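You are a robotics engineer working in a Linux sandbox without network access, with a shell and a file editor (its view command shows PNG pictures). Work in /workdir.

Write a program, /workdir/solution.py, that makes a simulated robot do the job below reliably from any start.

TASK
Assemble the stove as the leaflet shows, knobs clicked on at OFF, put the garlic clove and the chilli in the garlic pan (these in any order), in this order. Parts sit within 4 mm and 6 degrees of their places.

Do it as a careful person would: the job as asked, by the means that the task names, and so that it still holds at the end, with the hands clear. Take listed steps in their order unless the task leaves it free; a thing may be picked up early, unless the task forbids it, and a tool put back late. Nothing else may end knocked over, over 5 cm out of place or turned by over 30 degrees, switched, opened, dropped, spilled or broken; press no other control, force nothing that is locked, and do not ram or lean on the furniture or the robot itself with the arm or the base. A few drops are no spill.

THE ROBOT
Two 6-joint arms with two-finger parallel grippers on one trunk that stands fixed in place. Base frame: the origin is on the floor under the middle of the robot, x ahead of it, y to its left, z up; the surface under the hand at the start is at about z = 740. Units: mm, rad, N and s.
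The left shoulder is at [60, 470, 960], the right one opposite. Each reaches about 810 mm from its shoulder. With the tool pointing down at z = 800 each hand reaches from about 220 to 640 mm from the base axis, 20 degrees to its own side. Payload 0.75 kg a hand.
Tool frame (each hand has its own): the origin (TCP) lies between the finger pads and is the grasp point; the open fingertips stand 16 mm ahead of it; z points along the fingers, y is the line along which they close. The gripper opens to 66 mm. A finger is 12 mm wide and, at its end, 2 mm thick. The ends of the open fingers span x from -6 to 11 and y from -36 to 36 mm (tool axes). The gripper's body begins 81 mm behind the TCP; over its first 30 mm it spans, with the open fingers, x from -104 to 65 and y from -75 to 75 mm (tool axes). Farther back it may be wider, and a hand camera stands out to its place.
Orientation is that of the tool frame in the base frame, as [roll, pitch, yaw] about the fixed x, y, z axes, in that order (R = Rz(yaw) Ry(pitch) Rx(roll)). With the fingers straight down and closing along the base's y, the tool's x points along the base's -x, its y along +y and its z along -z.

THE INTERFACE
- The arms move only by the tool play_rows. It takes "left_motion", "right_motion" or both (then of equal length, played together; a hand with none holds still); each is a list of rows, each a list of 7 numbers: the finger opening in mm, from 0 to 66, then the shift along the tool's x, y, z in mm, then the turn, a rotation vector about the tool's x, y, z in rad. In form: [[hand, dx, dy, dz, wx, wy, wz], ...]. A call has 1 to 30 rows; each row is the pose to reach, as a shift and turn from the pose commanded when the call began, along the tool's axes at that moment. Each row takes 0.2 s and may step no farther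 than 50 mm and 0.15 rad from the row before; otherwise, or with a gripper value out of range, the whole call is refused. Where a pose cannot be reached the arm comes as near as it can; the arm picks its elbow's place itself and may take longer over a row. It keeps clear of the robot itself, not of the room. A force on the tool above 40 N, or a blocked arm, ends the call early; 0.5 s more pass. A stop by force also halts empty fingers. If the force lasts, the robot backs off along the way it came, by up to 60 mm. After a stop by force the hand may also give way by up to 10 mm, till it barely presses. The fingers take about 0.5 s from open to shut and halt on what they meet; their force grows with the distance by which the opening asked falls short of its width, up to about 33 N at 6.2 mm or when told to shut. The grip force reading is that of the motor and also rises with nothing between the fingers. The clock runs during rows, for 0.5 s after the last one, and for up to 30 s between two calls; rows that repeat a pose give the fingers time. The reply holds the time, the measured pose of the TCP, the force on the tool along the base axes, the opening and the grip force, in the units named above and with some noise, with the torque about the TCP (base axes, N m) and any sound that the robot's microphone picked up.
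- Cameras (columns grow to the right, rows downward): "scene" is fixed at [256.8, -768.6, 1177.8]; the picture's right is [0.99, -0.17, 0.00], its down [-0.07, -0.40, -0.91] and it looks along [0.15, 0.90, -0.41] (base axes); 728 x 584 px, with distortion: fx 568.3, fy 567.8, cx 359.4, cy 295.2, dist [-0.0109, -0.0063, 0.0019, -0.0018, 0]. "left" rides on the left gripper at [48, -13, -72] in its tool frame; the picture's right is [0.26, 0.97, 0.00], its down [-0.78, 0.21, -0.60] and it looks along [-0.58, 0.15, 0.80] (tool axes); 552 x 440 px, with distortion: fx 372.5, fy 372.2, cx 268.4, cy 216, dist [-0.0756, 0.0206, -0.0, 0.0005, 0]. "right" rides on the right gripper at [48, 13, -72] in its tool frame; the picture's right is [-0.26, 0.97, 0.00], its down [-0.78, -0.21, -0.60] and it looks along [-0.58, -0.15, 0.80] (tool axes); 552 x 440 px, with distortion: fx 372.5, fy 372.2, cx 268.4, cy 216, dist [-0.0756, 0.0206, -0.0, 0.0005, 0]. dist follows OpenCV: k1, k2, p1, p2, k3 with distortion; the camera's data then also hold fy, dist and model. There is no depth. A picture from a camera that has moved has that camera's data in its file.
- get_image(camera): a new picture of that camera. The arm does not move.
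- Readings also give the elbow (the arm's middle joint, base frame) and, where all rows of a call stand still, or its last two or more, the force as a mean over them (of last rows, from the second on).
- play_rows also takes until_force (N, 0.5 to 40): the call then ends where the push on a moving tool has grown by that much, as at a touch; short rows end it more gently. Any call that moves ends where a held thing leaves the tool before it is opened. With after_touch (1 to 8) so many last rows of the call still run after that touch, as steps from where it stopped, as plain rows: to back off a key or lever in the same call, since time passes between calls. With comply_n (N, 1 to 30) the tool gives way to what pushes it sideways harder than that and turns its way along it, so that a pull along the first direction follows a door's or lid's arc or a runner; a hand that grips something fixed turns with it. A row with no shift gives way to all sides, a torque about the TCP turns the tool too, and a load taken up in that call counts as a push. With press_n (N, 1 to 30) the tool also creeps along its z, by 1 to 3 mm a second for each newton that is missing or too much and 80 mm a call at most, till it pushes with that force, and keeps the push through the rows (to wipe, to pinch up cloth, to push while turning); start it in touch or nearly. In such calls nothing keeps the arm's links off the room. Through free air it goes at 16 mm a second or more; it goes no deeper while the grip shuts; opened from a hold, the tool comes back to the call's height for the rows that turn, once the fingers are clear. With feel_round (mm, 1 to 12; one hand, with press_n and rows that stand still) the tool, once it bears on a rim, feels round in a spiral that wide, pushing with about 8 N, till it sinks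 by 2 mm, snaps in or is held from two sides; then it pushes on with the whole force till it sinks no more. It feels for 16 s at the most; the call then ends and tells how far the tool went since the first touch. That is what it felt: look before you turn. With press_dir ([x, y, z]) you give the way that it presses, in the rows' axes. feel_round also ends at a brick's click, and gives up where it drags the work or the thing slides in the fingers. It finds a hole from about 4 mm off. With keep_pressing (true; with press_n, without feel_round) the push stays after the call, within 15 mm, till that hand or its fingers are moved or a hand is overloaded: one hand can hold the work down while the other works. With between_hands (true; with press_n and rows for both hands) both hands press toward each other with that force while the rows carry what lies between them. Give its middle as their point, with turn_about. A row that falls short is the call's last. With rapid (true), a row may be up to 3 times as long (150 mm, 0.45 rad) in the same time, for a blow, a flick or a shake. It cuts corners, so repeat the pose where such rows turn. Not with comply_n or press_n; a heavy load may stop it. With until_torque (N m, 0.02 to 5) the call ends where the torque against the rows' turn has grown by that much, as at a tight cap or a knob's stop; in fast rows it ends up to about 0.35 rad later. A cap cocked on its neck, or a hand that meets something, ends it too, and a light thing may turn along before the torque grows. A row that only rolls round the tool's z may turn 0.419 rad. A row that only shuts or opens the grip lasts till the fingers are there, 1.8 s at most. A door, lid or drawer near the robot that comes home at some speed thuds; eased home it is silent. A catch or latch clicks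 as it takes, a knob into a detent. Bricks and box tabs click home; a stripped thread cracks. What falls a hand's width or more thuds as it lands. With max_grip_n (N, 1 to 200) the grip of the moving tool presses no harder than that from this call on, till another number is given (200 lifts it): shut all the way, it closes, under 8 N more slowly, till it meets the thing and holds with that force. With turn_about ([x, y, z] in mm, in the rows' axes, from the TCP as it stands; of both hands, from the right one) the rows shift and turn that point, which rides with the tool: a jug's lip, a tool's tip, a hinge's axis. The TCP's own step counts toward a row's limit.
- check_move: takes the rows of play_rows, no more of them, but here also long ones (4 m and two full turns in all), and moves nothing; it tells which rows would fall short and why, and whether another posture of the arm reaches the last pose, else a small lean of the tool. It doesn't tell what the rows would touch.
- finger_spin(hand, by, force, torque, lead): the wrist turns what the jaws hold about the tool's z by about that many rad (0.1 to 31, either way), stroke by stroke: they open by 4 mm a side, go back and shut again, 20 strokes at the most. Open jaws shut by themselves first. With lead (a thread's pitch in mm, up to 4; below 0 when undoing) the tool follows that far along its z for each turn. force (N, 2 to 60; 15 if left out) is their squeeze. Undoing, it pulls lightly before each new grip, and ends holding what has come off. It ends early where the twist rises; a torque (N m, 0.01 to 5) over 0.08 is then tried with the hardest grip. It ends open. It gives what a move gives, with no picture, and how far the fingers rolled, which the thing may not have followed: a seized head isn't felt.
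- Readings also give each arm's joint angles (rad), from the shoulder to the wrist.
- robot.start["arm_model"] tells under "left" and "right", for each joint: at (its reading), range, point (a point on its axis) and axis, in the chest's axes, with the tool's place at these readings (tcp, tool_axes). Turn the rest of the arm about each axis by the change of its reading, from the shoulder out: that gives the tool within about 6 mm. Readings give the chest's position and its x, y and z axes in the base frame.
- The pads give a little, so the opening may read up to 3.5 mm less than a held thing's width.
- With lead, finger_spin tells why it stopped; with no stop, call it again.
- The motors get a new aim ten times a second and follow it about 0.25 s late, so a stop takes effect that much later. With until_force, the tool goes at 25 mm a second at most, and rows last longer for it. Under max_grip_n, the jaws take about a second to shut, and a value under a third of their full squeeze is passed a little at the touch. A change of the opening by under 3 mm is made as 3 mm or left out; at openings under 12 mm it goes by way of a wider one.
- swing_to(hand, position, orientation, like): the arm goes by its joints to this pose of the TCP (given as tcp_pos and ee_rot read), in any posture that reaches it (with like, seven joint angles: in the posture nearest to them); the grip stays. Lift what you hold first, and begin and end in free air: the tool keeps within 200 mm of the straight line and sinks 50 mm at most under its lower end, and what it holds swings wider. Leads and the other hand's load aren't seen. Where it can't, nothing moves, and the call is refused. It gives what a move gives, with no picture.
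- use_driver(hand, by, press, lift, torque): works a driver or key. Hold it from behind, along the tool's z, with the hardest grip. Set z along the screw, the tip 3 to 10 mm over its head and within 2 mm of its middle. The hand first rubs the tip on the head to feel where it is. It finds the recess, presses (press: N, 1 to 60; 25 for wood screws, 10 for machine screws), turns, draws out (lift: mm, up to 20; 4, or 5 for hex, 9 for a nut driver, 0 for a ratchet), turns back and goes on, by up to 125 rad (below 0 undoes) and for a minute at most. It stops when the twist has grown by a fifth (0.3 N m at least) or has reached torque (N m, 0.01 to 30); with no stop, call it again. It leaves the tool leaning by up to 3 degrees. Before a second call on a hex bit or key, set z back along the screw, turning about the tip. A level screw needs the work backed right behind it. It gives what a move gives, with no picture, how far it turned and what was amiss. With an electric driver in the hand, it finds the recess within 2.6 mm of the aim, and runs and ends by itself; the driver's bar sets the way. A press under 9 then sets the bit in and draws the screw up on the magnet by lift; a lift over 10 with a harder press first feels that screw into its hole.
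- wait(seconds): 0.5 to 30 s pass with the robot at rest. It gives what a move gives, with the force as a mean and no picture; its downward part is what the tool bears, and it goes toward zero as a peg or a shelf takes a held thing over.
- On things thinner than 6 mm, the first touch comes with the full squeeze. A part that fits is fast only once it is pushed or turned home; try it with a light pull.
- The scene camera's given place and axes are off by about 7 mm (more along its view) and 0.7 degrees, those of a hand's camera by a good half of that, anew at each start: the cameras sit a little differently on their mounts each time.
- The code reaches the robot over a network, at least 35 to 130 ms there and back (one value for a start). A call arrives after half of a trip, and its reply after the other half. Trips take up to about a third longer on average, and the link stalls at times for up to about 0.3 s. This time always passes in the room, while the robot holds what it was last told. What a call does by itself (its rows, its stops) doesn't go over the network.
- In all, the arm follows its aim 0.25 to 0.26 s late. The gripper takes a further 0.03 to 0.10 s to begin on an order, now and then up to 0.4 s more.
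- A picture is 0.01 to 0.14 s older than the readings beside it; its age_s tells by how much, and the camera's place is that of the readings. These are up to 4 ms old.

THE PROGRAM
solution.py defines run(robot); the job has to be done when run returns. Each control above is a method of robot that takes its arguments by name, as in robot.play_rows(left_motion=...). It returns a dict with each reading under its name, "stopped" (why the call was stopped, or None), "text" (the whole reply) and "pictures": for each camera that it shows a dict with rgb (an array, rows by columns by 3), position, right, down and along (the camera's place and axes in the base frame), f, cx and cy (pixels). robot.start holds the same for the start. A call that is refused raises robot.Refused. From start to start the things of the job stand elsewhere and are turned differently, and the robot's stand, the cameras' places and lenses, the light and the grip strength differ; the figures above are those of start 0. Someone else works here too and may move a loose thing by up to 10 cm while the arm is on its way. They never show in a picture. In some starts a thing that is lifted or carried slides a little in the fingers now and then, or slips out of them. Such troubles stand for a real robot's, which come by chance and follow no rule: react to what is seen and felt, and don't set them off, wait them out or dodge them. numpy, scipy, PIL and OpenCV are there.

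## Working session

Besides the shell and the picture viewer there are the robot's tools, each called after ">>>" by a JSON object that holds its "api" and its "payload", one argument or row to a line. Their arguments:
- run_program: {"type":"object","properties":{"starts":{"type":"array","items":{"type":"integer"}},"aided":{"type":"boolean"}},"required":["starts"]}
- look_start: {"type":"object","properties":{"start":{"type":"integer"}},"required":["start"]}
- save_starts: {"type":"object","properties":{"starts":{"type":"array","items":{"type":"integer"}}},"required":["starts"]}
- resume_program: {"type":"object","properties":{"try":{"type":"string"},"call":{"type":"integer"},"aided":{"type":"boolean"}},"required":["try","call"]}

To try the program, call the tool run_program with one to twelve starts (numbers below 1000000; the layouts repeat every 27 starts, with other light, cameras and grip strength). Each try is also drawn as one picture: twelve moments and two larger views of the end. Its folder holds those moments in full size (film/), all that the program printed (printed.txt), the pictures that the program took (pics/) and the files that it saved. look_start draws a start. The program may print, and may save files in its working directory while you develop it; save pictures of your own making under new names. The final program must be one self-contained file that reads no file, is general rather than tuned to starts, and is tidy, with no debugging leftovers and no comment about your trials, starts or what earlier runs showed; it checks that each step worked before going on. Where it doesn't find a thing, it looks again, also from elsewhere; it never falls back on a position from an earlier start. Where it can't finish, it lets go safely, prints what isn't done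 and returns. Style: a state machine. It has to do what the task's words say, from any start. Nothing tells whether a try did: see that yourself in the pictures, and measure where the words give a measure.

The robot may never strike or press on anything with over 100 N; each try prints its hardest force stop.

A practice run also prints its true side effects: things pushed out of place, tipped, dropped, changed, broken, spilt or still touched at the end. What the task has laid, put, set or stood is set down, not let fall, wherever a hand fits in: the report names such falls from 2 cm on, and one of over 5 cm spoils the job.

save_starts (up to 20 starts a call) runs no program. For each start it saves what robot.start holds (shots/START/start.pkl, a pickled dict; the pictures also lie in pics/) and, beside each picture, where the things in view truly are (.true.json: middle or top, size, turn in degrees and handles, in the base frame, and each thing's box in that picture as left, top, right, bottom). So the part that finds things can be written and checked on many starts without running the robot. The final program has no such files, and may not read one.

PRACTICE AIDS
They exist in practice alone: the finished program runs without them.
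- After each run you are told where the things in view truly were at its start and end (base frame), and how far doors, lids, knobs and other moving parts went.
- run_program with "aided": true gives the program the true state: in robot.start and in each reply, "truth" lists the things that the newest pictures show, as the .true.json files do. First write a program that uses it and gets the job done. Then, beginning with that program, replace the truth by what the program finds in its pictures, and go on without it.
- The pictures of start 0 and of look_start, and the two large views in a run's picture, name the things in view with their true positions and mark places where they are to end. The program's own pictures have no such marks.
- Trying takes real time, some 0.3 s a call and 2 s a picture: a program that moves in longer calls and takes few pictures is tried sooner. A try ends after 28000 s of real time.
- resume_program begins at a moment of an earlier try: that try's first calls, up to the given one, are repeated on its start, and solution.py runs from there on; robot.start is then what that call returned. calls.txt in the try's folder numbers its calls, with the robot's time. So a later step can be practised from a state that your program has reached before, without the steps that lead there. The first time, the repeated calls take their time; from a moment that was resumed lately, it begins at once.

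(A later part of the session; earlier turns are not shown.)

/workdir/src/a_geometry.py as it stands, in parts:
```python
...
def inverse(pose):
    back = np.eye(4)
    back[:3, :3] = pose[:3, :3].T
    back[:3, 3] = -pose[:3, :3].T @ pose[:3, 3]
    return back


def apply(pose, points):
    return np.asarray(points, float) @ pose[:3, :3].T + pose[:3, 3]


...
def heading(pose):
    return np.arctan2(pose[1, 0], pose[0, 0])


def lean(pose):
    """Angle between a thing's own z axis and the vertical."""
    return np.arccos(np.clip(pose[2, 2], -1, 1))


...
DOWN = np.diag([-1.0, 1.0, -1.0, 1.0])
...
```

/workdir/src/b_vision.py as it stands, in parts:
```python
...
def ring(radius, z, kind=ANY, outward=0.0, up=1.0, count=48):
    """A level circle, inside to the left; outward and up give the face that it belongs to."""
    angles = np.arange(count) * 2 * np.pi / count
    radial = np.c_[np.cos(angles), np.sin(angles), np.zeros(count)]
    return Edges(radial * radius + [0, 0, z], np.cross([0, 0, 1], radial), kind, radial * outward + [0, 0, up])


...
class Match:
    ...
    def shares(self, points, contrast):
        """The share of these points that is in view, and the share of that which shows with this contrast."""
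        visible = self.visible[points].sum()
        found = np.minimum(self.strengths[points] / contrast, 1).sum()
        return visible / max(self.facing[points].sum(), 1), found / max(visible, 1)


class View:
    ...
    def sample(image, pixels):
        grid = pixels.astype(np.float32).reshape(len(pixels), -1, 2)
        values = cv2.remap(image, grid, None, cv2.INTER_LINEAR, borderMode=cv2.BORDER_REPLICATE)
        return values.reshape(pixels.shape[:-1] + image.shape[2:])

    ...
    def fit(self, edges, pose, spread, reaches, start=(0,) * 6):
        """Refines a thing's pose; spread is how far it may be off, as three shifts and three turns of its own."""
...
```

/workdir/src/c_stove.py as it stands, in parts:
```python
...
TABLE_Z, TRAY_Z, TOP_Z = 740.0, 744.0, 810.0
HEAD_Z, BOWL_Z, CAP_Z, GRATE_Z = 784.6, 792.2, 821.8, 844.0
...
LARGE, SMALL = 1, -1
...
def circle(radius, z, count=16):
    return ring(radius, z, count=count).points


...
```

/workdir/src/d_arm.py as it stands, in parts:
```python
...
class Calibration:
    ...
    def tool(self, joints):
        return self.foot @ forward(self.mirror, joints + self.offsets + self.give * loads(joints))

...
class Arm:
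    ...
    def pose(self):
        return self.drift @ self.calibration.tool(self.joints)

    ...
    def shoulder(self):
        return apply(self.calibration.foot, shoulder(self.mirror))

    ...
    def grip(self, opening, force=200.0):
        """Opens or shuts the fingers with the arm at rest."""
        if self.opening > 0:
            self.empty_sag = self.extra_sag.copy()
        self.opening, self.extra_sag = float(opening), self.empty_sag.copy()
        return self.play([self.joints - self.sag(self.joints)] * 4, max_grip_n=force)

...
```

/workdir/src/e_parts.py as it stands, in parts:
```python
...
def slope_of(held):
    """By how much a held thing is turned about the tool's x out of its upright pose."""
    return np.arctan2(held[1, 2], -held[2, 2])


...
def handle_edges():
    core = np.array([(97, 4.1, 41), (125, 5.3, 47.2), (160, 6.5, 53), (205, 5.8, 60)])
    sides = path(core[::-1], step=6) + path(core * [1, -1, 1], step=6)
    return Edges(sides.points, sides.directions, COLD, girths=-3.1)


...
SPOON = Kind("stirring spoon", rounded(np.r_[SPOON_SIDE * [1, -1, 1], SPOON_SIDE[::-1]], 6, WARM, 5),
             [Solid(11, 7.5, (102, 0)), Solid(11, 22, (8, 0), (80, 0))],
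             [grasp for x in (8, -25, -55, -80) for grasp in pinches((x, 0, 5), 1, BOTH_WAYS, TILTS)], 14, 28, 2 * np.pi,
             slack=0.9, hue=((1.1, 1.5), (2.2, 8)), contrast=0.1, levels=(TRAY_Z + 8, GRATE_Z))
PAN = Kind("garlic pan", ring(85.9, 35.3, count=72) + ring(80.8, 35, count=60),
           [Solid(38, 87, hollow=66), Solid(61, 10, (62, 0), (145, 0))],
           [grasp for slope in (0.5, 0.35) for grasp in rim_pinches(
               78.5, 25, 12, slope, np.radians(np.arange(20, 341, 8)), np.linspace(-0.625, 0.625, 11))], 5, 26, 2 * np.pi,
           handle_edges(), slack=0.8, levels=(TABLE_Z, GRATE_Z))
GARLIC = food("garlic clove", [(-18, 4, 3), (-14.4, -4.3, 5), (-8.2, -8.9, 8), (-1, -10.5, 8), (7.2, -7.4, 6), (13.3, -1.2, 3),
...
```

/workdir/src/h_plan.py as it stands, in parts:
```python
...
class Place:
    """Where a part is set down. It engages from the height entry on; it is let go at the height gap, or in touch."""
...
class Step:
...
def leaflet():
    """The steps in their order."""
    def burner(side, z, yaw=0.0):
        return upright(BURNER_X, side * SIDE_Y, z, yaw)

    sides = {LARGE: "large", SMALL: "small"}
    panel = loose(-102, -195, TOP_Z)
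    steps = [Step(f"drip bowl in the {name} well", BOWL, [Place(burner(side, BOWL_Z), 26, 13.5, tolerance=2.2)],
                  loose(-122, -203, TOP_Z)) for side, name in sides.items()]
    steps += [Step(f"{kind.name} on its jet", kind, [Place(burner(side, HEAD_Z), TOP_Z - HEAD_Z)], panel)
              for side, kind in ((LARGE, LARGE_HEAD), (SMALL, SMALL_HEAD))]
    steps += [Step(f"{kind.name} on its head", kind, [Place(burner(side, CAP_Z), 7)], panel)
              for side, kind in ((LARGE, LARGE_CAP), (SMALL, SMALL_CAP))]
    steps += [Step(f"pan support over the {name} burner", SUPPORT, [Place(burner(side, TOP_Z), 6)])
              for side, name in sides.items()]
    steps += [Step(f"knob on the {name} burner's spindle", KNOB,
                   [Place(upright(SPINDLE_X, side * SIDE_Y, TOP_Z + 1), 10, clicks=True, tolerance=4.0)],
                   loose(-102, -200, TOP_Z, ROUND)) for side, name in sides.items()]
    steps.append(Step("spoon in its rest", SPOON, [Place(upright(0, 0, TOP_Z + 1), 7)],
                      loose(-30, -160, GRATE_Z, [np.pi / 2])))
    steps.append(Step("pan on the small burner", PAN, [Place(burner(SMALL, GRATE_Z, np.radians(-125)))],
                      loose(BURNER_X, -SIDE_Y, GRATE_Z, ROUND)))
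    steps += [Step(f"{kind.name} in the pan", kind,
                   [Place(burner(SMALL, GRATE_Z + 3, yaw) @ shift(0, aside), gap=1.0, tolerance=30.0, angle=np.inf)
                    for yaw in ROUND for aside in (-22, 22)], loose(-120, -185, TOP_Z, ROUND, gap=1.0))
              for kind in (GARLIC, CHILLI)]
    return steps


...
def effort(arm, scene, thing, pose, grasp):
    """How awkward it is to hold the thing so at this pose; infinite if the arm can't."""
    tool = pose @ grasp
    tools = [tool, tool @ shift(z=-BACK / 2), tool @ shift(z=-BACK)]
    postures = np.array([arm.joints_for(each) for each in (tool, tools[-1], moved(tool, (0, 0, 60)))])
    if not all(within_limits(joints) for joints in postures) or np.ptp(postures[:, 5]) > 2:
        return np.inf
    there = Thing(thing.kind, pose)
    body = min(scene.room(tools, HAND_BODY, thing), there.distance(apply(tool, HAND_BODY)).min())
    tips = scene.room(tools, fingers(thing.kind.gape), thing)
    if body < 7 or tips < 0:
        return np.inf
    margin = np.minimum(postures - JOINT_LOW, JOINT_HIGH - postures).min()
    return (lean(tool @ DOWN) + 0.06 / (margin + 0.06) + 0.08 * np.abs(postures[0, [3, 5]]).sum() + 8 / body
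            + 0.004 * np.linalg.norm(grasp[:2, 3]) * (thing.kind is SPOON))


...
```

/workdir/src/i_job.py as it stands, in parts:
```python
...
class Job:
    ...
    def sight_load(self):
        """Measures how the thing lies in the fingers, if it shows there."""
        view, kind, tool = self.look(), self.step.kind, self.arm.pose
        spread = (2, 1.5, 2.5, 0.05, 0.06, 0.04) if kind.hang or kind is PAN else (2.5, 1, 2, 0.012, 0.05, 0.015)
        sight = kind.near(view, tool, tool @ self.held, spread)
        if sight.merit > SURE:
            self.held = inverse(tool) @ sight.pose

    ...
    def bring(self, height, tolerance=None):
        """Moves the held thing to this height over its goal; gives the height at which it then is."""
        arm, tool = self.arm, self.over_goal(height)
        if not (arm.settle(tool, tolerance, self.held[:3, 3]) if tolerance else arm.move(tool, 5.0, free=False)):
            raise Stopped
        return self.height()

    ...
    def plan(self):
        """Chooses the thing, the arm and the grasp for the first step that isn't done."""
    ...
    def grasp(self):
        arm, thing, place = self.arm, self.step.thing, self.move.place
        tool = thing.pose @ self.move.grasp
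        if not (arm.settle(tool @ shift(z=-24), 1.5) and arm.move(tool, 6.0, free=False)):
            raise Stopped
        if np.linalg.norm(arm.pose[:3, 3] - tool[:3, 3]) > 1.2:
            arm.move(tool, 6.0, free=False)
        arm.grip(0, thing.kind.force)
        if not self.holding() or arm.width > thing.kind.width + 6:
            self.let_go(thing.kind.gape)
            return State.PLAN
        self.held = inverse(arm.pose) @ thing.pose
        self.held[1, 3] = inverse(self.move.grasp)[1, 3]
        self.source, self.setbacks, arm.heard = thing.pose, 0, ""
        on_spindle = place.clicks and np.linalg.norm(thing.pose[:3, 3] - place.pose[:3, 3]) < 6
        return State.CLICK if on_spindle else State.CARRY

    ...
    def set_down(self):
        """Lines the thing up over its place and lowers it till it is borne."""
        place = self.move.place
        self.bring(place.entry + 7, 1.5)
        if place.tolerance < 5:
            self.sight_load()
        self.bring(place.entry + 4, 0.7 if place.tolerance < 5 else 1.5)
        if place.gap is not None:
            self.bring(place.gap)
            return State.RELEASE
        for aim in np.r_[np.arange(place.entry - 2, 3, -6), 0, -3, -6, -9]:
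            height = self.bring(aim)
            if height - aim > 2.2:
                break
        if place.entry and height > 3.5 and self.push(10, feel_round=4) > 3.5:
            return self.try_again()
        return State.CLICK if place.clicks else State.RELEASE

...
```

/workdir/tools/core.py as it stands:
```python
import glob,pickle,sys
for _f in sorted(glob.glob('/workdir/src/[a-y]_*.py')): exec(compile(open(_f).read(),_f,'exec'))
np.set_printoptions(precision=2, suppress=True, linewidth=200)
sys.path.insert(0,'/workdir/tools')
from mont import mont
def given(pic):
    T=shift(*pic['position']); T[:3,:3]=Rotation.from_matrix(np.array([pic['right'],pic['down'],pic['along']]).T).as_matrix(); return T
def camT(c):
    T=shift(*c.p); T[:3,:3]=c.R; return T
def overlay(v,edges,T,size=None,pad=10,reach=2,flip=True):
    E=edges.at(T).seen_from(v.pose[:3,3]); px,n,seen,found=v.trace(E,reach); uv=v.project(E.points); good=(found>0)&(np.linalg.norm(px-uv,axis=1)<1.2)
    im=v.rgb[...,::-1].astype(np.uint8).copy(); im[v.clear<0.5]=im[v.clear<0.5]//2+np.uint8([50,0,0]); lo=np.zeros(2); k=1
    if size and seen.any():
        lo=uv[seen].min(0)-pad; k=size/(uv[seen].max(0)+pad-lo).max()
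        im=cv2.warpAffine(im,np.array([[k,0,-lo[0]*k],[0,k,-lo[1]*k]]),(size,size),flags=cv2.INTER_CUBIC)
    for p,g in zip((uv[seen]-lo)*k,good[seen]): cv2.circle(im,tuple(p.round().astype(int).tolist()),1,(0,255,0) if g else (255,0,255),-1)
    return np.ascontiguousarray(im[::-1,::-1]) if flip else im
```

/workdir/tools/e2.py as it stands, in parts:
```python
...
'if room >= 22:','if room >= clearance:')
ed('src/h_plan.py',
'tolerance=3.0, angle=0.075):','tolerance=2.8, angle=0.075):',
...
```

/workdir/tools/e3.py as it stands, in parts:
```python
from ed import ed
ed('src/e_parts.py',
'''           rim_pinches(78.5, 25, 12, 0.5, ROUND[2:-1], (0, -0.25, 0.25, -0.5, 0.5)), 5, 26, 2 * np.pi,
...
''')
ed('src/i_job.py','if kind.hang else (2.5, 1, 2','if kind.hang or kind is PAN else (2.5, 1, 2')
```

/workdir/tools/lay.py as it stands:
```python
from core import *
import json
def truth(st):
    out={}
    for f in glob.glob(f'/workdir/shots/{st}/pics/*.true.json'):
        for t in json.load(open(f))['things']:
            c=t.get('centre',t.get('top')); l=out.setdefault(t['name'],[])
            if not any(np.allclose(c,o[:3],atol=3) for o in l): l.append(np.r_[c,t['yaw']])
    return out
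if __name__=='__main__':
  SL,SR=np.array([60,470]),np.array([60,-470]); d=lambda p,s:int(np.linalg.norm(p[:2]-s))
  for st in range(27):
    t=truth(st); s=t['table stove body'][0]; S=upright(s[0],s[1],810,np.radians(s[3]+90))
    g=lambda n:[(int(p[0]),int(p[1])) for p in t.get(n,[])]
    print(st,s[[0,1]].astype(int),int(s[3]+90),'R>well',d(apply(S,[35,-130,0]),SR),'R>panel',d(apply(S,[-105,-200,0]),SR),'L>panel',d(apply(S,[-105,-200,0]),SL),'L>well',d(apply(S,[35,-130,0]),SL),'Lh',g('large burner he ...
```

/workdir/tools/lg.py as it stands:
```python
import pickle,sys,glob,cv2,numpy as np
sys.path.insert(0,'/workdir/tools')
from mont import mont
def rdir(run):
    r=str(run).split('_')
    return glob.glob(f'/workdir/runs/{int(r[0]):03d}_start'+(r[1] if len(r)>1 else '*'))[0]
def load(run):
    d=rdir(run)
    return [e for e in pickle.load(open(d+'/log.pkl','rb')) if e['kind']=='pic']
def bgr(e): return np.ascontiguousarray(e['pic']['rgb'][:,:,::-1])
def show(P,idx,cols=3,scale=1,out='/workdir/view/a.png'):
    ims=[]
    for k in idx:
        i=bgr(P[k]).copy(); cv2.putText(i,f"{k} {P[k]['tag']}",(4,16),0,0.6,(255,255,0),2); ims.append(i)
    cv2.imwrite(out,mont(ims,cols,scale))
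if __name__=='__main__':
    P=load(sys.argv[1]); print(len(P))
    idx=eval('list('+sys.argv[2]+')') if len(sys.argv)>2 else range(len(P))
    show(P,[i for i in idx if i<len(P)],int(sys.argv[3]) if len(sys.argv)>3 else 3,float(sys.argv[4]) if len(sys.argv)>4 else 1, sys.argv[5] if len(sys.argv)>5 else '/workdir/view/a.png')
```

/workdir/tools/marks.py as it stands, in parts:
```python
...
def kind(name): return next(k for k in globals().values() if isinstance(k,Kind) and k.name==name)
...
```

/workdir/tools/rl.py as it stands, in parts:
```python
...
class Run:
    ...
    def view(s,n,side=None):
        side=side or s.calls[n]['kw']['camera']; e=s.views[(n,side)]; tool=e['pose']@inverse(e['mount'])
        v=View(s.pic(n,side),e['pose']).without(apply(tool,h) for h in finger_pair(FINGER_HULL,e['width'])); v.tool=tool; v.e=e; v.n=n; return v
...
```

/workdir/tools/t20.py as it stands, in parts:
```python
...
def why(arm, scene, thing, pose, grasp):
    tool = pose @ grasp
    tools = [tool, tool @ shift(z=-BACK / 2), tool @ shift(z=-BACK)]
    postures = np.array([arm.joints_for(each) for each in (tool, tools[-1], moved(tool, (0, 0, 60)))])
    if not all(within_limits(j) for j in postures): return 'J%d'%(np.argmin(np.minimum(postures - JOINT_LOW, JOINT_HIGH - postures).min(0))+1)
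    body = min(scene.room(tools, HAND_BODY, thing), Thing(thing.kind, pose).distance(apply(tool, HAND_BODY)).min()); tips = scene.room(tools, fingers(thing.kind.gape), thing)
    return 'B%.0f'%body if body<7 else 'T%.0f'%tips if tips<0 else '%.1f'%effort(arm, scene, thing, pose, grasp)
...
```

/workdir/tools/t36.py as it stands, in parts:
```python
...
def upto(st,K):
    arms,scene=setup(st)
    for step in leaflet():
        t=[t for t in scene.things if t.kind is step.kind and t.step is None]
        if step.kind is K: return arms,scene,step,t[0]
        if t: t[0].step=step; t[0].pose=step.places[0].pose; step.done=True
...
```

```bash
cd /workdir; cat tools/rl.py tools/marks.py tools/tp.py dev/log.py
```

```text
from core import *
import json
from lg import rdir
class Run:
    def __init__(s,name):
        s.dir=rdir(name); s.log=pickle.load(open(s.dir+'/log.pkl','rb')); s.start=int(s.dir.split('start')[1])
        s.calls={e['n']:e for e in s.log if e['t']=='call'}
        s.views={}
        for e in s.log:
            if e['t']=='view': s.views[(e['n'],e['side'])]=e
        from lay import truth
        s.t0=truth(s.start%27); b=s.t0['table stove body'][0]; s.S=upright(b[0],b[1],0,np.radians(b[3]+90))
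    def pic(s,n,side):
        if n==0: f=f'{s.dir}/pics/000_{side}'
        else:
            fs=sorted((x for x in glob.glob(s.dir+'/pics/*.png') if not x.split('/')[-1].startswith('000_')),key=lambda x:int(x.split('/')[-1].split('_')[0])); ns=[k for k in sorted(s.calls) if s.calls[k]['name']=='get_image']
            f=fs[ns.index(n)][:-4]; assert f.endswith(side)
        p=json.load(open(f+'.json')); p['rgb']=cv2.imread(f+'.png')[...,::-1].copy(); return p
    def view(s,n,side=None):
        side=side or s.calls[n]['kw']['camera']; e=s.views[(n,side)]; tool=e['pose']@inverse(e['mount'])
        v=View(s.pic(n,side),e['pose']).without(apply(tool,h) for h in finger_pair(FINGER_HULL,e['width'])); v.tool=tool; v.e=e; v.n=n; return v
    def truth(s,n=None):
        out=[]
        for t in s.calls[n]['o'].get('truth',[]):
            if 'centre' in t: out.append((t['name'],apply(inverse(s.S),t['centre']),np.radians(t['yaw'])-heading(s.S),t))
        return out
def label(im,t):
    im=np.ascontiguousarray(im); cv2.putText(im,str(t),(4,14),0,0.5,(0,0,0),3); cv2.putText(im,str(t),(4,14),0,0.5,(255,255,0),1); return im
class Fake:
    def __init__(s,st): s.start=pickle.load(open(f'/workdir/shots/{st%27}/start.pkl','rb'))
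def recal(r,side,verbose=False):
    a=Arm(Fake(r.start),side); ks=[k for k,s in sorted(r.views) if s==side and not r.views[(k,s)].get('tag')]
    if side=='left': ks=ks[:10]
    shots=[(r.pic(k,side),r.views[(k,side)]['joints']) for k in ks]
    a.calibration.origin=r.views[(ks[-1],side)]['foot']; a.calibration.adopt(a.calibration.errors); n=calibrate(a,shots); a.ks=ks; a.shots=shots
    return a
def survey(name):
    import os
    r=Run(name); f=f'/workdir/view/cal_{name}.pkl'
    if not os.path.exists(f): pickle.dump({s:(lambda c:(c.origin,c.errors))(recal(r,s).calibration) for s in ('left','right')},open(f,'wb'))
    C=pickle.load(open(f,'rb')); out=[]
    for (n,side),e in sorted(r.views.items()):
        if e.get('tag'):
            a=Arm(Fake(r.start),side); a.calibration.origin=C[side][0]; a.calibration.adopt(C[side][1]); v=a.view(r.pic(n,side),e['joints']); v.n=n; v.side=side; out.append(v)
    return r,out
def tr(r):
    return [(k,apply(inverse(r.S),p[:3]),np.radians(p[3])-heading(r.S)) for k,l in r.t0.items() for p in l]
from rl import *
def kind(name): return next(k for k in globals().values() if isinstance(k,Kind) and k.name==name)
if __name__=='__main__':
    r=Run(sys.argv[1]); ns=[int(a) for a in sys.argv[2:]]
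    ims=[]
    for e in r.log:
        if e['t']=='mark' and e['n'] in ns:
            ns.remove(e['n']); v=r.view(e['n']); ims.append(label(overlay(v,kind(e['kind']).edges,e['pose'],flip=False),f"{e['n']} {e['tag']}"))
    for n in ns:
        v=r.view(n); ims.append(label(v.rgb[...,::-1].astype(np.uint8),n))
    c=2 if len(ims)<=4 else 3
    while len(ims)%c: ims.append(np.zeros_like(ims[0]))
    im=np.vstack([np.hstack(ims[i:i+c]) for i in range(0,len(ims),c)])
    cv2.imwrite('/workdir/view/m.png',im)
from rl import *
from lay import truth
import time
KN={k.name:k for k in (BOWL,LARGE_HEAD,SMALL_HEAD,LARGE_CAP,SMALL_CAP,KNOB,SPOON,GARLIC,CHILLI,SUPPORT)}; KN['pan']=PAN
def setup(st):
    t=truth(st); b=t['table stove body'][0]; S=upright(b[0],b[1],0,np.radians(b[3]+90)); scene=Scene(); scene.to_base=S
    arms=[Arm(Fake(st),s) for s in ('left','right')]
    for a in arms: a.calibration.origin=inverse(S); a.calibration.adopt(a.calibration.errors)
    for k,l in t.items():
        if k in KN:
            K=KN[k]
            for p in l: scene.things.append(Thing(K,inverse(S)@upright(p[0],p[1],752 if K is SPOON else 740.5 if K is PAN else 744,np.radians(p[3]+(90 if K in (KNOB,SPOON) else 0)))))
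    return arms,scene
if __name__=='__main__':
  for st in eval(sys.argv[1]):
    arms,scene=setup(st); out=[]; t0=time.time()
    for step in [leaflet()[k] for k in (eval(sys.argv[2]) if len(sys.argv)>2 else range(14))]:
        c=[t for t in scene.things if t.kind is step.kind and (t.step is None or t.kind in (GARLIC,CHILLI))]
        if not c: out.append('-'); continue
        step.thing=t=min(c,key=lambda t:getattr(plan(arms,scene,step,t),'cost',99)) if len(c)>1 else c[0]; t.step=step; s=''
        for i in range(3):
            m=plan(arms,scene,step,t)
            if not m: s+='XXX'; t.pose=step.places[0].pose; break
            s+='%s%.1f/%d'%(m.arm.side[0].upper(),m.cost,np.degrees(lean(t.pose@m.grasp@DOWN))); t.pose=m.goal
            if m.place in step.places: break
        out.append(s)
    print(st,'%.0fs'%(time.time()-t0),' '.join(out),flush=True)


# ================= development harness
import pickle, time, traceback
np.set_printoptions(precision=1, suppress=True, linewidth=200)
LOG = []; OUT = open("out.txt", "w")
def note(*a): print(*a, file=OUT, flush=True)
class Proxy:
    def __init__(s, robot): s.r = robot; s.start = robot.start; s.Refused = robot.Refused; s.n = 0; s.truth = robot.start.get("truth"); s.clock = 0
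    def __getattr__(s, name):
        def call(**kw):
            s.n += 1
            o = getattr(s.r, name)(**kw); s.truth = o.get("truth") or s.truth; s.clock = o.get("clock", s.clock)
            LOG.append(dict(t="call", n=s.n, name=name, kw=kw, o={k: v for k, v in o.items() if k != "pictures"}))
            for p in o.get("pictures", {}).values(): p["n"] = s.n
            if o.get("stopped") or "press_n" in kw or "sound" in o.get("text", "") or "out of reach" in o.get("text", ""):
                note("  #%d" % s.n, name, "STOP" if o.get("stopped") else "", [l[:230] for l in o["text"].split("\n") if "out of" in l or not l.startswith(("left", "right", "chest", "clock", "truth", "stops so"))])
            return o
        return call
_view = Arm.view
def _logged_view(self, picture, joints):
    v = _view(self, picture, joints); v.n = picture.get("n", 0)
    LOG.append(dict(t="view", n=v.n, side=self.side, pose=v.pose, mount=self.calibration.mount, width=self.width, joints=joints, foot=self.calibration.foot))
    return v
Arm.view = _logged_view
def dev(main, robot):
    global ROBOT
    ROBOT = Proxy(robot); t0 = time.process_time()
    try: main(ROBOT)
    except Exception: note(traceback.format_exc()); print("CRASH", traceback.format_exc()[-300:])
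    finally: note("cpu", round(time.process_time() - t0)); pickle.dump(LOG, open("log.pkl", "wb"))
```

```bash
cd /workdir/tools; cat calls.py; python calls.py 16_0 109 121 | cut -c1-250; python marks.py 16_0 109 120 126 139
```

```text
from rl import *
r=Run(sys.argv[1]); a,b=int(sys.argv[2]),int(sys.argv[3])
for n in range(a,b+1):
    if n not in r.calls: continue
    c=r.calls[n]; o=c['o']; kw=c['kw']
    side='left' if 'left_motion' in kw or kw.get('hand')=='left' or kw.get('camera')=='left' else 'right'
    rows=kw.get(side+'_motion')
    opt={k:v for k,v in kw.items() if 'motion' not in k and k not in('position','orientation')}
    s=f"#{n} {c['name']} {side[0]} {opt if opt else ''}"
    if rows: s+=f" rows {len(rows)} last {np.round(rows[-1],2).tolist()}"
    if side+'_tcp_pos' in o: s+=f"\n     t {o['clock']} tcp {o[side+'_tcp_pos']} F {o[side+'_contact_force']} T {o[side+'_ft_torque']} w {o[side+'_gripper_width']} g {o[side+'_grasp_force']}"
    print(s)
#109 get_image l {'camera': 'left'}
#110 play_rows l  rows 3 last [26.0, -1.92, -8.53, 16.57, 0.01, -0.01, 0.0]
     t 292.4 tcp [681.2, 333.8, 794.7] F [-0.1, -1.1, 0.7] T [0.04, 0.04, -0.04] w 25.6 g 0.0
#111 play_rows l  rows 2 last [26.0, -4.83, -0.14, -12.81, 0.0, -0.01, 0.01]
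     t 293.4 tcp [678.9, 335.0, 791.6] F [10.9, -2.6, -2.2] T [0.03, 0.04, 0.01] w 25.6 g 0.1
#112 play_rows l  rows 2 last [26.0, -1.42, -0.69, -2.93, 0.0, 0.0, -0.01]
     t 294.5 tcp [677.8, 335.3, 793.3] F [6.8, -1.2, -2.6] T [0.02, 0.06, -0.03] w 25.6 g 0.0
#113 play_rows l  rows 2 last [26.0, 3.4, 6.17, 9.71, -0.01, 0.01, -0.0]
     t 295.5 tcp [678.4, 337.0, 790.2] F [7.0, -1.1, -1.7] T [0.0, 0.09, 0.04] w 25.6 g 0.1
#114 play_rows l  rows 2 last [26.0, -5.55, -8.51, -11.77, 0.01, -0.02, 0.01]
     t 296.6 tcp [678.3, 338.2, 793.7] F [1.3, 0.3, -2.5] T [0.02, -0.06, -0.01] w 25.6 g 0.0
#115 play_rows l  rows 6 last [26.0, 9.81, 5.27, 39.74, -0.01, 0.02, -0.01]
     t 298.4 tcp [685.8, 332.4, 772.7] F [-8.9, 1.2, 0.5] T [0.06, 0.0, -0.04] w 25.6 g 0.1
#116 play_rows l  rows 2 last [26.0, -0.04, -0.17, -0.0, 0.0, -0.0, 0.0]
     t 299.4 tcp [685.9, 332.3, 772.8] F [-7.9, 1.3, 2.6] T [0.05, 0.01, -0.05] w 25.6 g 0.2
#117 play_rows l {'max_grip_n': 200.0} rows 4 last [0.0, -4.97, 0.01, -8.39, 0.0, -0.01, -0.0]
     t 300.9 tcp [689.4, 330.0, 780.6] F [-3.7, 1.0, 2.4] T [-0.54, -0.29, -0.03] w 6.6 g 33.2
#118 play_rows l  rows 5 last [0.0, -11.78, -17.58, -33.72, 0.02, -0.02, -0.0]
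     t 302.5 tcp [689.7, 327.5, 800.4] F [0.6, -0.3, -3.6] T [-0.03, -0.1, 0.0] w 3.9 g 33.7
#119 play_rows l  rows 28 last [0.0, 207.69, -48.55, -128.73, 0.09, 0.22, 0.53]
     t 308.8 tcp [488.7, 240.7, 904.1] F [5.9, -2.4, -2.4] T [0.15, -0.08, 0.11] w 3.9 g 33.3
#120 get_image l {'camera': 'left'}
#121 play_rows l  rows 3 last [0.0, 7.36, 10.54, 27.77, 0.02, -0.01, -0.05]
     t 311.3 tcp [487.2, 237.0, 891.9] F [0.3, 2.9, 6.2] T [-0.68, 0.27, -0.23] w 4.4 g 32.9
```

View /workdir/view/m.png

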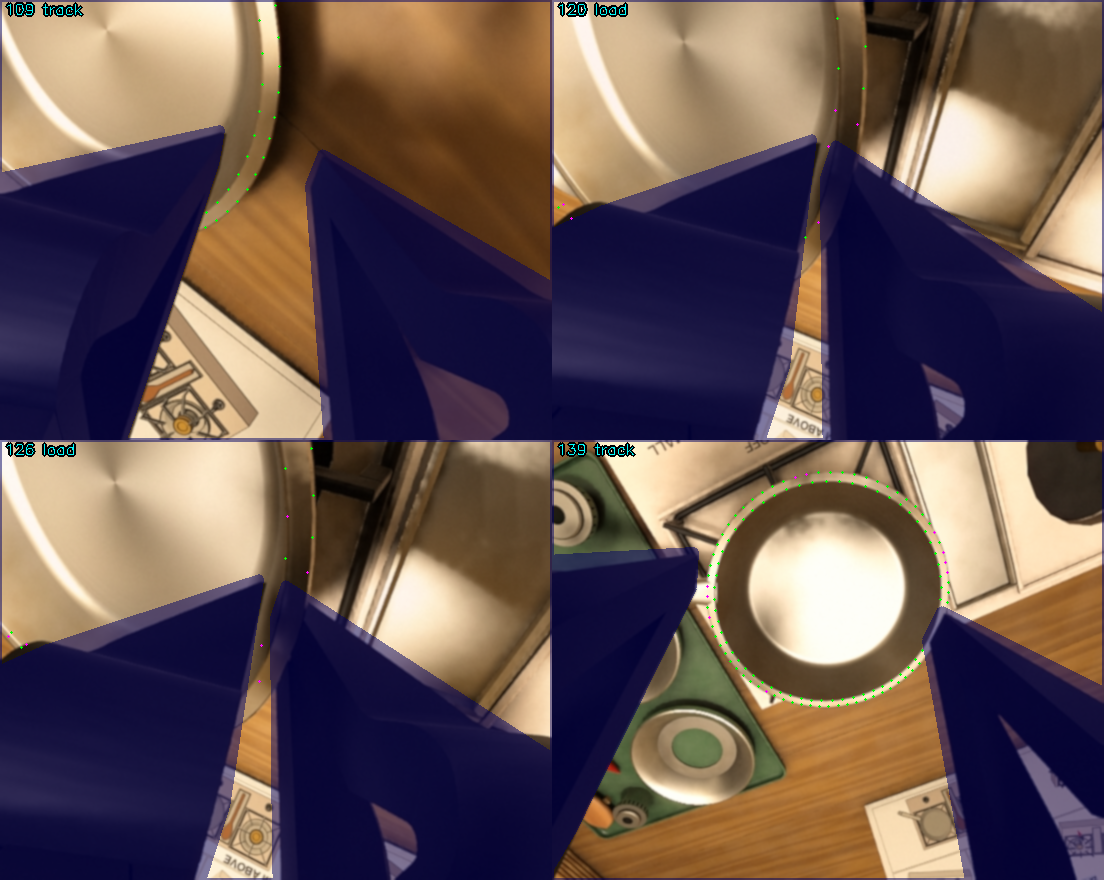

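```bash
cd /workdir/tools; cat > t40.py <<'E'
from rl import *
for name in sys.argv[1:]:
    r=Run(name)
    for e in r.log:
        if e['t']=='mark' and e['kind']=='garlic pan' and e['tag']=='load':
            v=r.views[(e['n'],'left')]; tool=v['pose']@inverse(v['mount'])
            tt={t['name']:t for t in r.calls[e['n']]['o']['truth']}
            c=apply(inverse(r.S),tt['pan']['centre']); 
            ct=apply(inverse(tool),c)
            up=tool[2,:3]
            print(name,e['n'],'slope of tool %.2f tilt %.2f'%(np.arctan2(up[1],-up[2]),np.arcsin(up[0])),'centre in tool',ct.round(1),'est',apply(e['held'],(0,0,4)).round(1),'est slope %.2f'%slope_of(e['held']),'w',v['width'],'tilt',tt['garlic pan'].get('tilt'),tt['garlic pan'].get('foot_top_z'))
print(tt['pan'],tt['garlic pan'])
E
python t40.py 16_0 16_4 16_18
```

```text
Traceback (most recent call last):
  File "/workdir/tools/t40.py", line 8, in <module>
    c=apply(inverse(r.S),tt['pan']['centre']);
                         ~~~~~~~~~^^^^^^^^^^
KeyError: 'centre'
```

```bash
cd /workdir/tools; sed -i "s/tt\['pan'\]\['centre'\]/tt['pan']['top']/" t40.py; python t40.py 16_0 16_4 16_18
```

```text
16_0 120 slope of tool -0.36 tilt -0.13 centre in tool [ 10.  -51.9  63.5] est [ 18.9 -63.8  58.3] est slope -0.40 w 3.9 tilt 12 [806.0, 938.0]
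16_0 126 slope of tool -0.40 tilt -0.15 centre in tool [  9.4 -56.4  59.3] est [ 18.2 -61.7  58.5] est slope -0.42 w 4.8 tilt 6 [825.0, 920.0]
16_0 150 slope of tool -0.36 tilt 0.01 centre in tool [  2.3 -53.   58.5] est [  2.2 -63.9  48.4] est slope -0.35 w 3.7 tilt 11 [810.0, 935.0]
16_0 156 slope of tool -0.36 tilt 0.05 centre in tool [  2.4 -60.   50.7] est [  0.2 -62.7  47.6] est slope -0.36 w 6.4 tilt 4 [831.0, 918.0]
16_0 182 slope of tool -0.36 tilt -0.01 centre in tool [ -2.3 -52.3  62.3] est [ -0.3 -65.2  53.2] est slope -0.35 w 3.0 tilt 12 [811.0, 939.0]
16_0 188 slope of tool -0.35 tilt -0.02 centre in tool [ -3.3 -59.3  54.4] est [ -3.9 -63.5  49.8] est slope -0.34 w 5.5 tilt 5 [829.0, 920.0]
16_4 113 slope of tool -0.38 tilt -0.35 centre in tool [ 22.  -52.   56.3] est [ 20.8 -65.1  51.2] est slope -0.39 w 3.9 tilt 13 [805.0, 935.0]
16_4 119 slope of tool -0.39 tilt -0.34 centre in tool [ 20.1 -57.7  51.8] est [ 21.5 -68.1  47.2] est slope -0.33 w 5.3 tilt 7 [823.0, 921.0]
16_4 149 slope of tool -0.37 tilt 0.00 centre in tool [  3.1 -53.5  59.3] est [  7.1 -64.3  51.2] est slope -0.35 w 2.8 tilt 11 [811.0, 934.0]
16_4 155 slope of tool -0.35 tilt 0.00 centre in tool [  3.9 -60.6  52. ] est [  4.4 -63.4  48.6] est slope -0.34 w 5.5 tilt 5 [829.0, 918.0]
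16_18 114 slope of tool -0.36 tilt -0.01 centre in tool [  3.5 -52.2  62.9] est [  8.3 -64.3  56.2] est slope -0.36 w 2.9 tilt 13 [805.0, 941.0]
16_18 120 slope of tool -0.36 tilt -0.03 centre in tool [  4.9 -58.2  56.7] est [  3.8 -62.7  52.9] est slope -0.36 w 4.6 tilt 7 [824.0, 922.0]
{'name': 'pan', 'top': [427.0, 20.0, 854.0], 'size': [96.0, 96.0], 'yaw': -119.0} {'name': 'garlic pan', 'centre': [396.0, -38.0, 873.0], 'size': [302.0, 174.0, 60.0], 'yaw': -119.0, 'tilt': 7, 'foot_top_z': [824.0, 922.0], 'handles': [[355.0, -115.0, 879.0]]}
```

```bash
cd /workdir/tools; cat > t41.py <<'E'
from rl import *
from marks import kind
res=[]
for name in ('16_0','16_4','16_18'):
    r=Run(name)
    for e in r.log:
        if e['t']=='mark' and e['kind']=='garlic pan' and e['tag']=='track':
            v=r.view(e['n']); 
            if np.linalg.norm(v.pose[:3,3]-e['pose'][:3,3])<200: continue
            res.append((v,e['pose']))
print(len(res))
for z in (1,3,4,5,7):
    row=[]
    for R in (61,62,63,64,65,66,67):
        ed=ring(R,z,count=60); s=[]
        for v,p in res:
            m=v.fit(ed,p,[1e-3]*6,(1.5,)); s.append(m.shares(slice(None),0.1)[1])
        row.append('%.2f'%np.mean(s))
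    print(z,row)
E
python t41.py
```

```text
13
1 ['0.16', '0.19', '0.18', '0.17', '0.15', '0.09', '0.06']
3 ['0.21', '0.22', '0.19', '0.18', '0.09', '0.05', '0.03']
4 ['0.26', '0.24', '0.21', '0.14', '0.07', '0.03', '0.02']
5 ['0.32', '0.26', '0.19', '0.10', '0.05', '0.02', '0.01']
7 ['0.40', '0.23', '0.10', '0.04', '0.01', '0.01', '0.01']
```

```bash
cd /workdir/tools; cat >> t41.py <<'E'
print()
for z in (2,3,4,5,6,7,9):
    row=[]
    for R in (54,56,57,58,59,60,61,62):
        ed=ring(R,z,count=60); s=[]
        for v,p in res:
            m=v.fit(ed,p,[1e-3]*6,(1.2,)); s.append(m.shares(slice(None),0.1)[1])
        row.append('%.2f'%np.mean(s))
    print(z,row)
# rectified crops
ims=[]
for v,p in res[:8]:
    px=v.plan(p[:3,3],p[2,3]+4,95,0.7); ims.append(v.sample(v.rgb,px)[...,::-1].astype(np.uint8).copy())
    c=ims[-1].shape[0]//2
    for R in (58,): 
        for a in np.arange(0,6.28,0.3): cv2.circle(ims[-1],(int(c+R/0.7*np.cos(a)),int(c+R/0.7*np.sin(a))),1,(0,255,0),-1)
cv2.imwrite('/workdir/view/m.png',np.vstack([np.hstack(ims[:4]),np.hstack(ims[4:8])]))
E
python t41.py | tail -8
```

```text
2 ['0.00', '0.02', '0.01', '0.05', '0.18', '0.18', '0.14', '0.16']
3 ['0.00', '0.02', '0.01', '0.04', '0.20', '0.17', '0.18', '0.18']
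4 ['0.00', '0.02', '0.01', '0.07', '0.17', '0.20', '0.21', '0.20']
5 ['0.00', '0.02', '0.02', '0.09', '0.11', '0.26', '0.25', '0.21']
6 ['0.00', '0.02', '0.04', '0.10', '0.08', '0.31', '0.28', '0.22']
7 ['0.00', '0.03', '0.08', '0.06', '0.05', '0.36', '0.33', '0.19']
9 ['0.00', '0.06', '0.07', '0.02', '0.08', '0.54', '0.34', '0.06']
```

View /workdir/view/m.png

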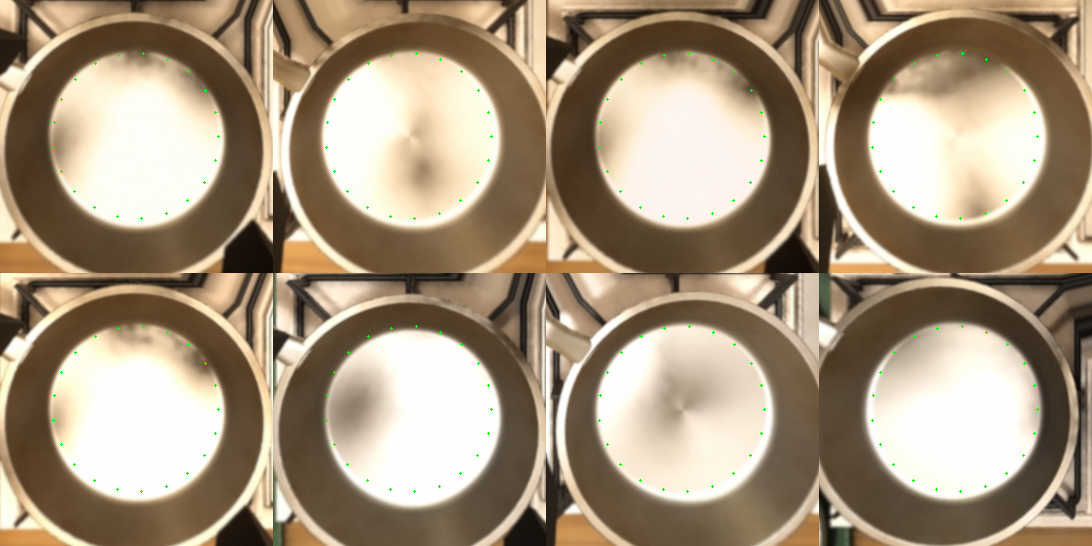

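```bash
cd /workdir/tools; python - <<'E'
from ed import ed
ed('src/e_parts.py', "handle_edges(), slack=0.8, levels=(TABLE_Z, GRATE_Z))", "handle_edges(), slack=0.8, levels=(TABLE_Z, GRATE_Z), hang=0.6)")
ed('src/i_job.py', "if kind.hang or kind is PAN else", "if kind.hang else",
"""        arm.grip(0, thing.kind.force)
""","""        before = arm.pose
        arm.grip(0, thing.kind.force)
""",
"self.held = inverse(arm.pose) @ thing.pose\n", "self.held = inverse(before if thing.kind.hang else arm.pose) @ thing.pose\n",
"""            self.bring(place.gap)
""","""            self.bring(place.gap + 3)
            self.bring(place.gap)
""")
ed('src/h_plan.py', "[Place(burner(SMALL, GRATE_Z, np.radians(-125)))],", "[Place(burner(SMALL, GRATE_Z, np.radians(-125)), 30, 0.5)],",
"""    return (lean(tool @ DOWN) + 0.06 / (margin + 0.06) + 0.08 * np.abs(postures[0, [3, 5]]).sum() + 8 / body
""","""    droop = (thing.kind.hang or 0) - abs(slope_of(inverse(grasp)))
    return (lean(tool @ DOWN) + 0.06 / (margin + 0.06) + 0.08 * np.abs(postures[0, [3, 5]]).sum() + 8 / body
            + 5 * max(0, droop - 0.16)
""")
E
cat t20.py t36.py | head -60; cat core.py; cd ..; ./build.sh; cd tools; python tp.py "[23]" "[10]"
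```

```text
from tp import *
def why(arm, scene, thing, pose, grasp):
    tool = pose @ grasp
    tools = [tool, tool @ shift(z=-BACK / 2), tool @ shift(z=-BACK)]
    postures = np.array([arm.joints_for(each) for each in (tool, tools[-1], moved(tool, (0, 0, 60)))])
    if not all(within_limits(j) for j in postures): return 'J%d'%(np.argmin(np.minimum(postures - JOINT_LOW, JOINT_HIGH - postures).min(0))+1)
    body = min(scene.room(tools, HAND_BODY, thing), Thing(thing.kind, pose).distance(apply(tool, HAND_BODY)).min()); tips = scene.room(tools, fingers(thing.kind.gape), thing)
    return 'B%.0f'%body if body<7 else 'T%.0f'%tips if tips<0 else '%.1f'%effort(arm, scene, thing, pose, grasp)
if __name__=='__main__':
    arms,scene=setup(0); step=leaflet()[0]; t=[t for t in scene.things if t.kind is BOWL][0]
    for a,p in ((0,step.depots[0].pose),(0,moved(step.places[0].pose,(0,0,14.5))),(1,t.pose),(1,step.depots[0].pose)):
        print(a)
        for k in range(6): print(' '.join('%4s'%why(arms[a],scene,t,p,g) for g in BOWL.grasps[k::6]))
from t20 import *
def upto(st,K):
    arms,scene=setup(st)
    for step in leaflet():
        t=[t for t in scene.things if t.kind is step.kind and t.step is None]
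        if step.kind is K: return arms,scene,step,t[0]
        if t: t[0].step=step; t[0].pose=step.places[0].pose; step.done=True
if __name__=='__main__':
  for st in (4,23,0):
    arms,scene,step,t=upto(st,PAN); print(st,t.pose[:3,3],[a.shoulder.round() for a in arms])
    for a in arms[:2 if st==23 else 1]:
      for p in (t.pose,step.places[0].pose):
        print(a.side,'   '+' '.join('%4d'%np.degrees(b) for b in ROUND[2:-1]))
        for k in range(10):
            row=[why(a,scene,t,p,g) for g in PAN.grasps[k::10]]
            if any(c[0]!='J' for c in row): print('%5.2f %d'%((0,-.25,.25,-.5,.5)[k//2],k%2),' '.join('%4s'%c for c in row))
import glob,pickle,sys
for _f in sorted(glob.glob('/workdir/src/[a-y]_*.py')): exec(compile(open(_f).read(),_f,'exec'))
np.set_printoptions(precision=2, suppress=True, linewidth=200)
sys.path.insert(0,'/workdir/tools')
from mont import mont
def given(pic):
    T=shift(*pic['position']); T[:3,:3]=Rotation.from_matrix(np.array([pic['right'],pic['down'],pic['along']]).T).as_matrix(); return T
def camT(c):
    T=shift(*c.p); T[:3,:3]=c.R; return T
def overlay(v,edges,T,size=None,pad=10,reach=2,flip=True):
    E=edges.at(T).seen_from(v.pose[:3,3]); px,n,seen,found=v.trace(E,reach); uv=v.project(E.points); good=(found>0)&(np.linalg.norm(px-uv,axis=1)<1.2)
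    im=v.rgb[...,::-1].astype(np.uint8).copy(); im[v.clear<0.5]=im[v.clear<0.5]//2+np.uint8([50,0,0]); lo=np.zeros(2); k=1
    if size and seen.any():
        lo=uv[seen].min(0)-pad; k=size/(uv[seen].max(0)+pad-lo).max()
        im=cv2.warpAffine(im,np.array([[k,0,-lo[0]*k],[0,k,-lo[1]*k]]),(size,size),flags=cv2.INTER_CUBIC)
    for p,g in zip((uv[seen]-lo)*k,good[seen]): cv2.circle(im,tuple(p.round().astype(int).tolist()),1,(0,255,0) if g else (255,0,255),-1)
    return np.ascontiguousarray(im[::-1,::-1]) if flip else im
1611 solution.py
23 0s XXX
```

```bash
cd /workdir/tools; cat > t42.py <<'E'
from t36 import *
for st in (23,):
    arms,scene,step,t=upto(st,SPOON); print(st,t.pose[:3,3],np.degrees(heading(t.pose)),[a.shoulder.round() for a in arms])
    for a,p in ((1,t.pose),(1,step.depots[0].pose),(0,step.depots[0].pose),(0,step.places[0].pose)):
        print(a,p[:3,3])
        for k in range(8): print(' '.join('%4s'%why(arms[a],scene,t,p,g) for g in SPOON.grasps[7*k:7*k+7]))
E
python t42.py
```

```text
23 [  98.53 -569.26  752.  ] -6.000000000000001 [array([-367.,  151.,  960.]), array([-433., -787.,  960.])]
1 [  98.53 -569.26  752.  ]
 0.7  0.6   J2  0.7   J2  0.9  1.3
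 0.8   J2  0.7   J2  0.8   J2   J2
 0.5  0.6  0.8  0.8   J2  1.1  1.4
 0.6  1.0  0.7   J2  0.9   J2   J2
 0.5  0.7  0.7  0.9  1.3  1.2  1.5
 0.7  0.9  0.8  1.4  1.0   J2   J2
 0.6  0.8  0.8  1.0  1.0  1.3  1.6
 0.8  1.0  0.9  1.2  1.1   J2   J2
1 [ -30. -160.  844.]
  J3   J3   J3   J3   J3   J3   J3
  J3   J3   J3   J3   J3   J3   J3
  J3   J3   J3   J3   J3   J3   J3
  J3   J3   J3   J3   J3   J3   J3
  J3   J3   J3   J3   J3   J3   J3
  J3   J3   J3   J3   J3   J3   J3
  J3   J3   J3   J3   J3   J3   J3
  J3   J3   J3   J3   J3   J3   J3
0 [ -30. -160.  844.]
 0.4  0.6  0.6  0.8  0.8  1.0  1.3
 0.3  0.5  0.4  0.7  0.6  1.0  1.2
 0.5  0.7  0.6  0.9  0.8  1.2  1.7
 0.4  0.5  0.5  0.7  0.7  1.0  1.3
 0.6  0.8  0.7  1.0  0.9  1.4   J3
 0.5  0.7  0.7  0.9  0.9  1.1  1.4
 0.7  0.9  0.9  1.2  1.0   J3   J3
 0.6  0.8  0.8  1.0  1.0  1.2  1.5
0 [  0.   0. 811.]
 0.3  0.5  0.5  0.8  0.7  1.3  1.7
 0.6  0.9  0.7  1.2  0.9  1.6  2.1
 0.4  0.6  0.5  0.9  0.7  1.3  1.7
 0.7  0.9  0.8  1.2  1.0  1.7  2.1
 0.5  0.7  0.6  1.0  0.8  1.4  1.7
 0.8  1.0  0.9  1.3  1.1  1.8  2.2
 0.6  0.8  0.7  1.1  0.9  1.5  1.7
 0.9  1.1  1.0  1.4  1.4  1.8  2.3
```

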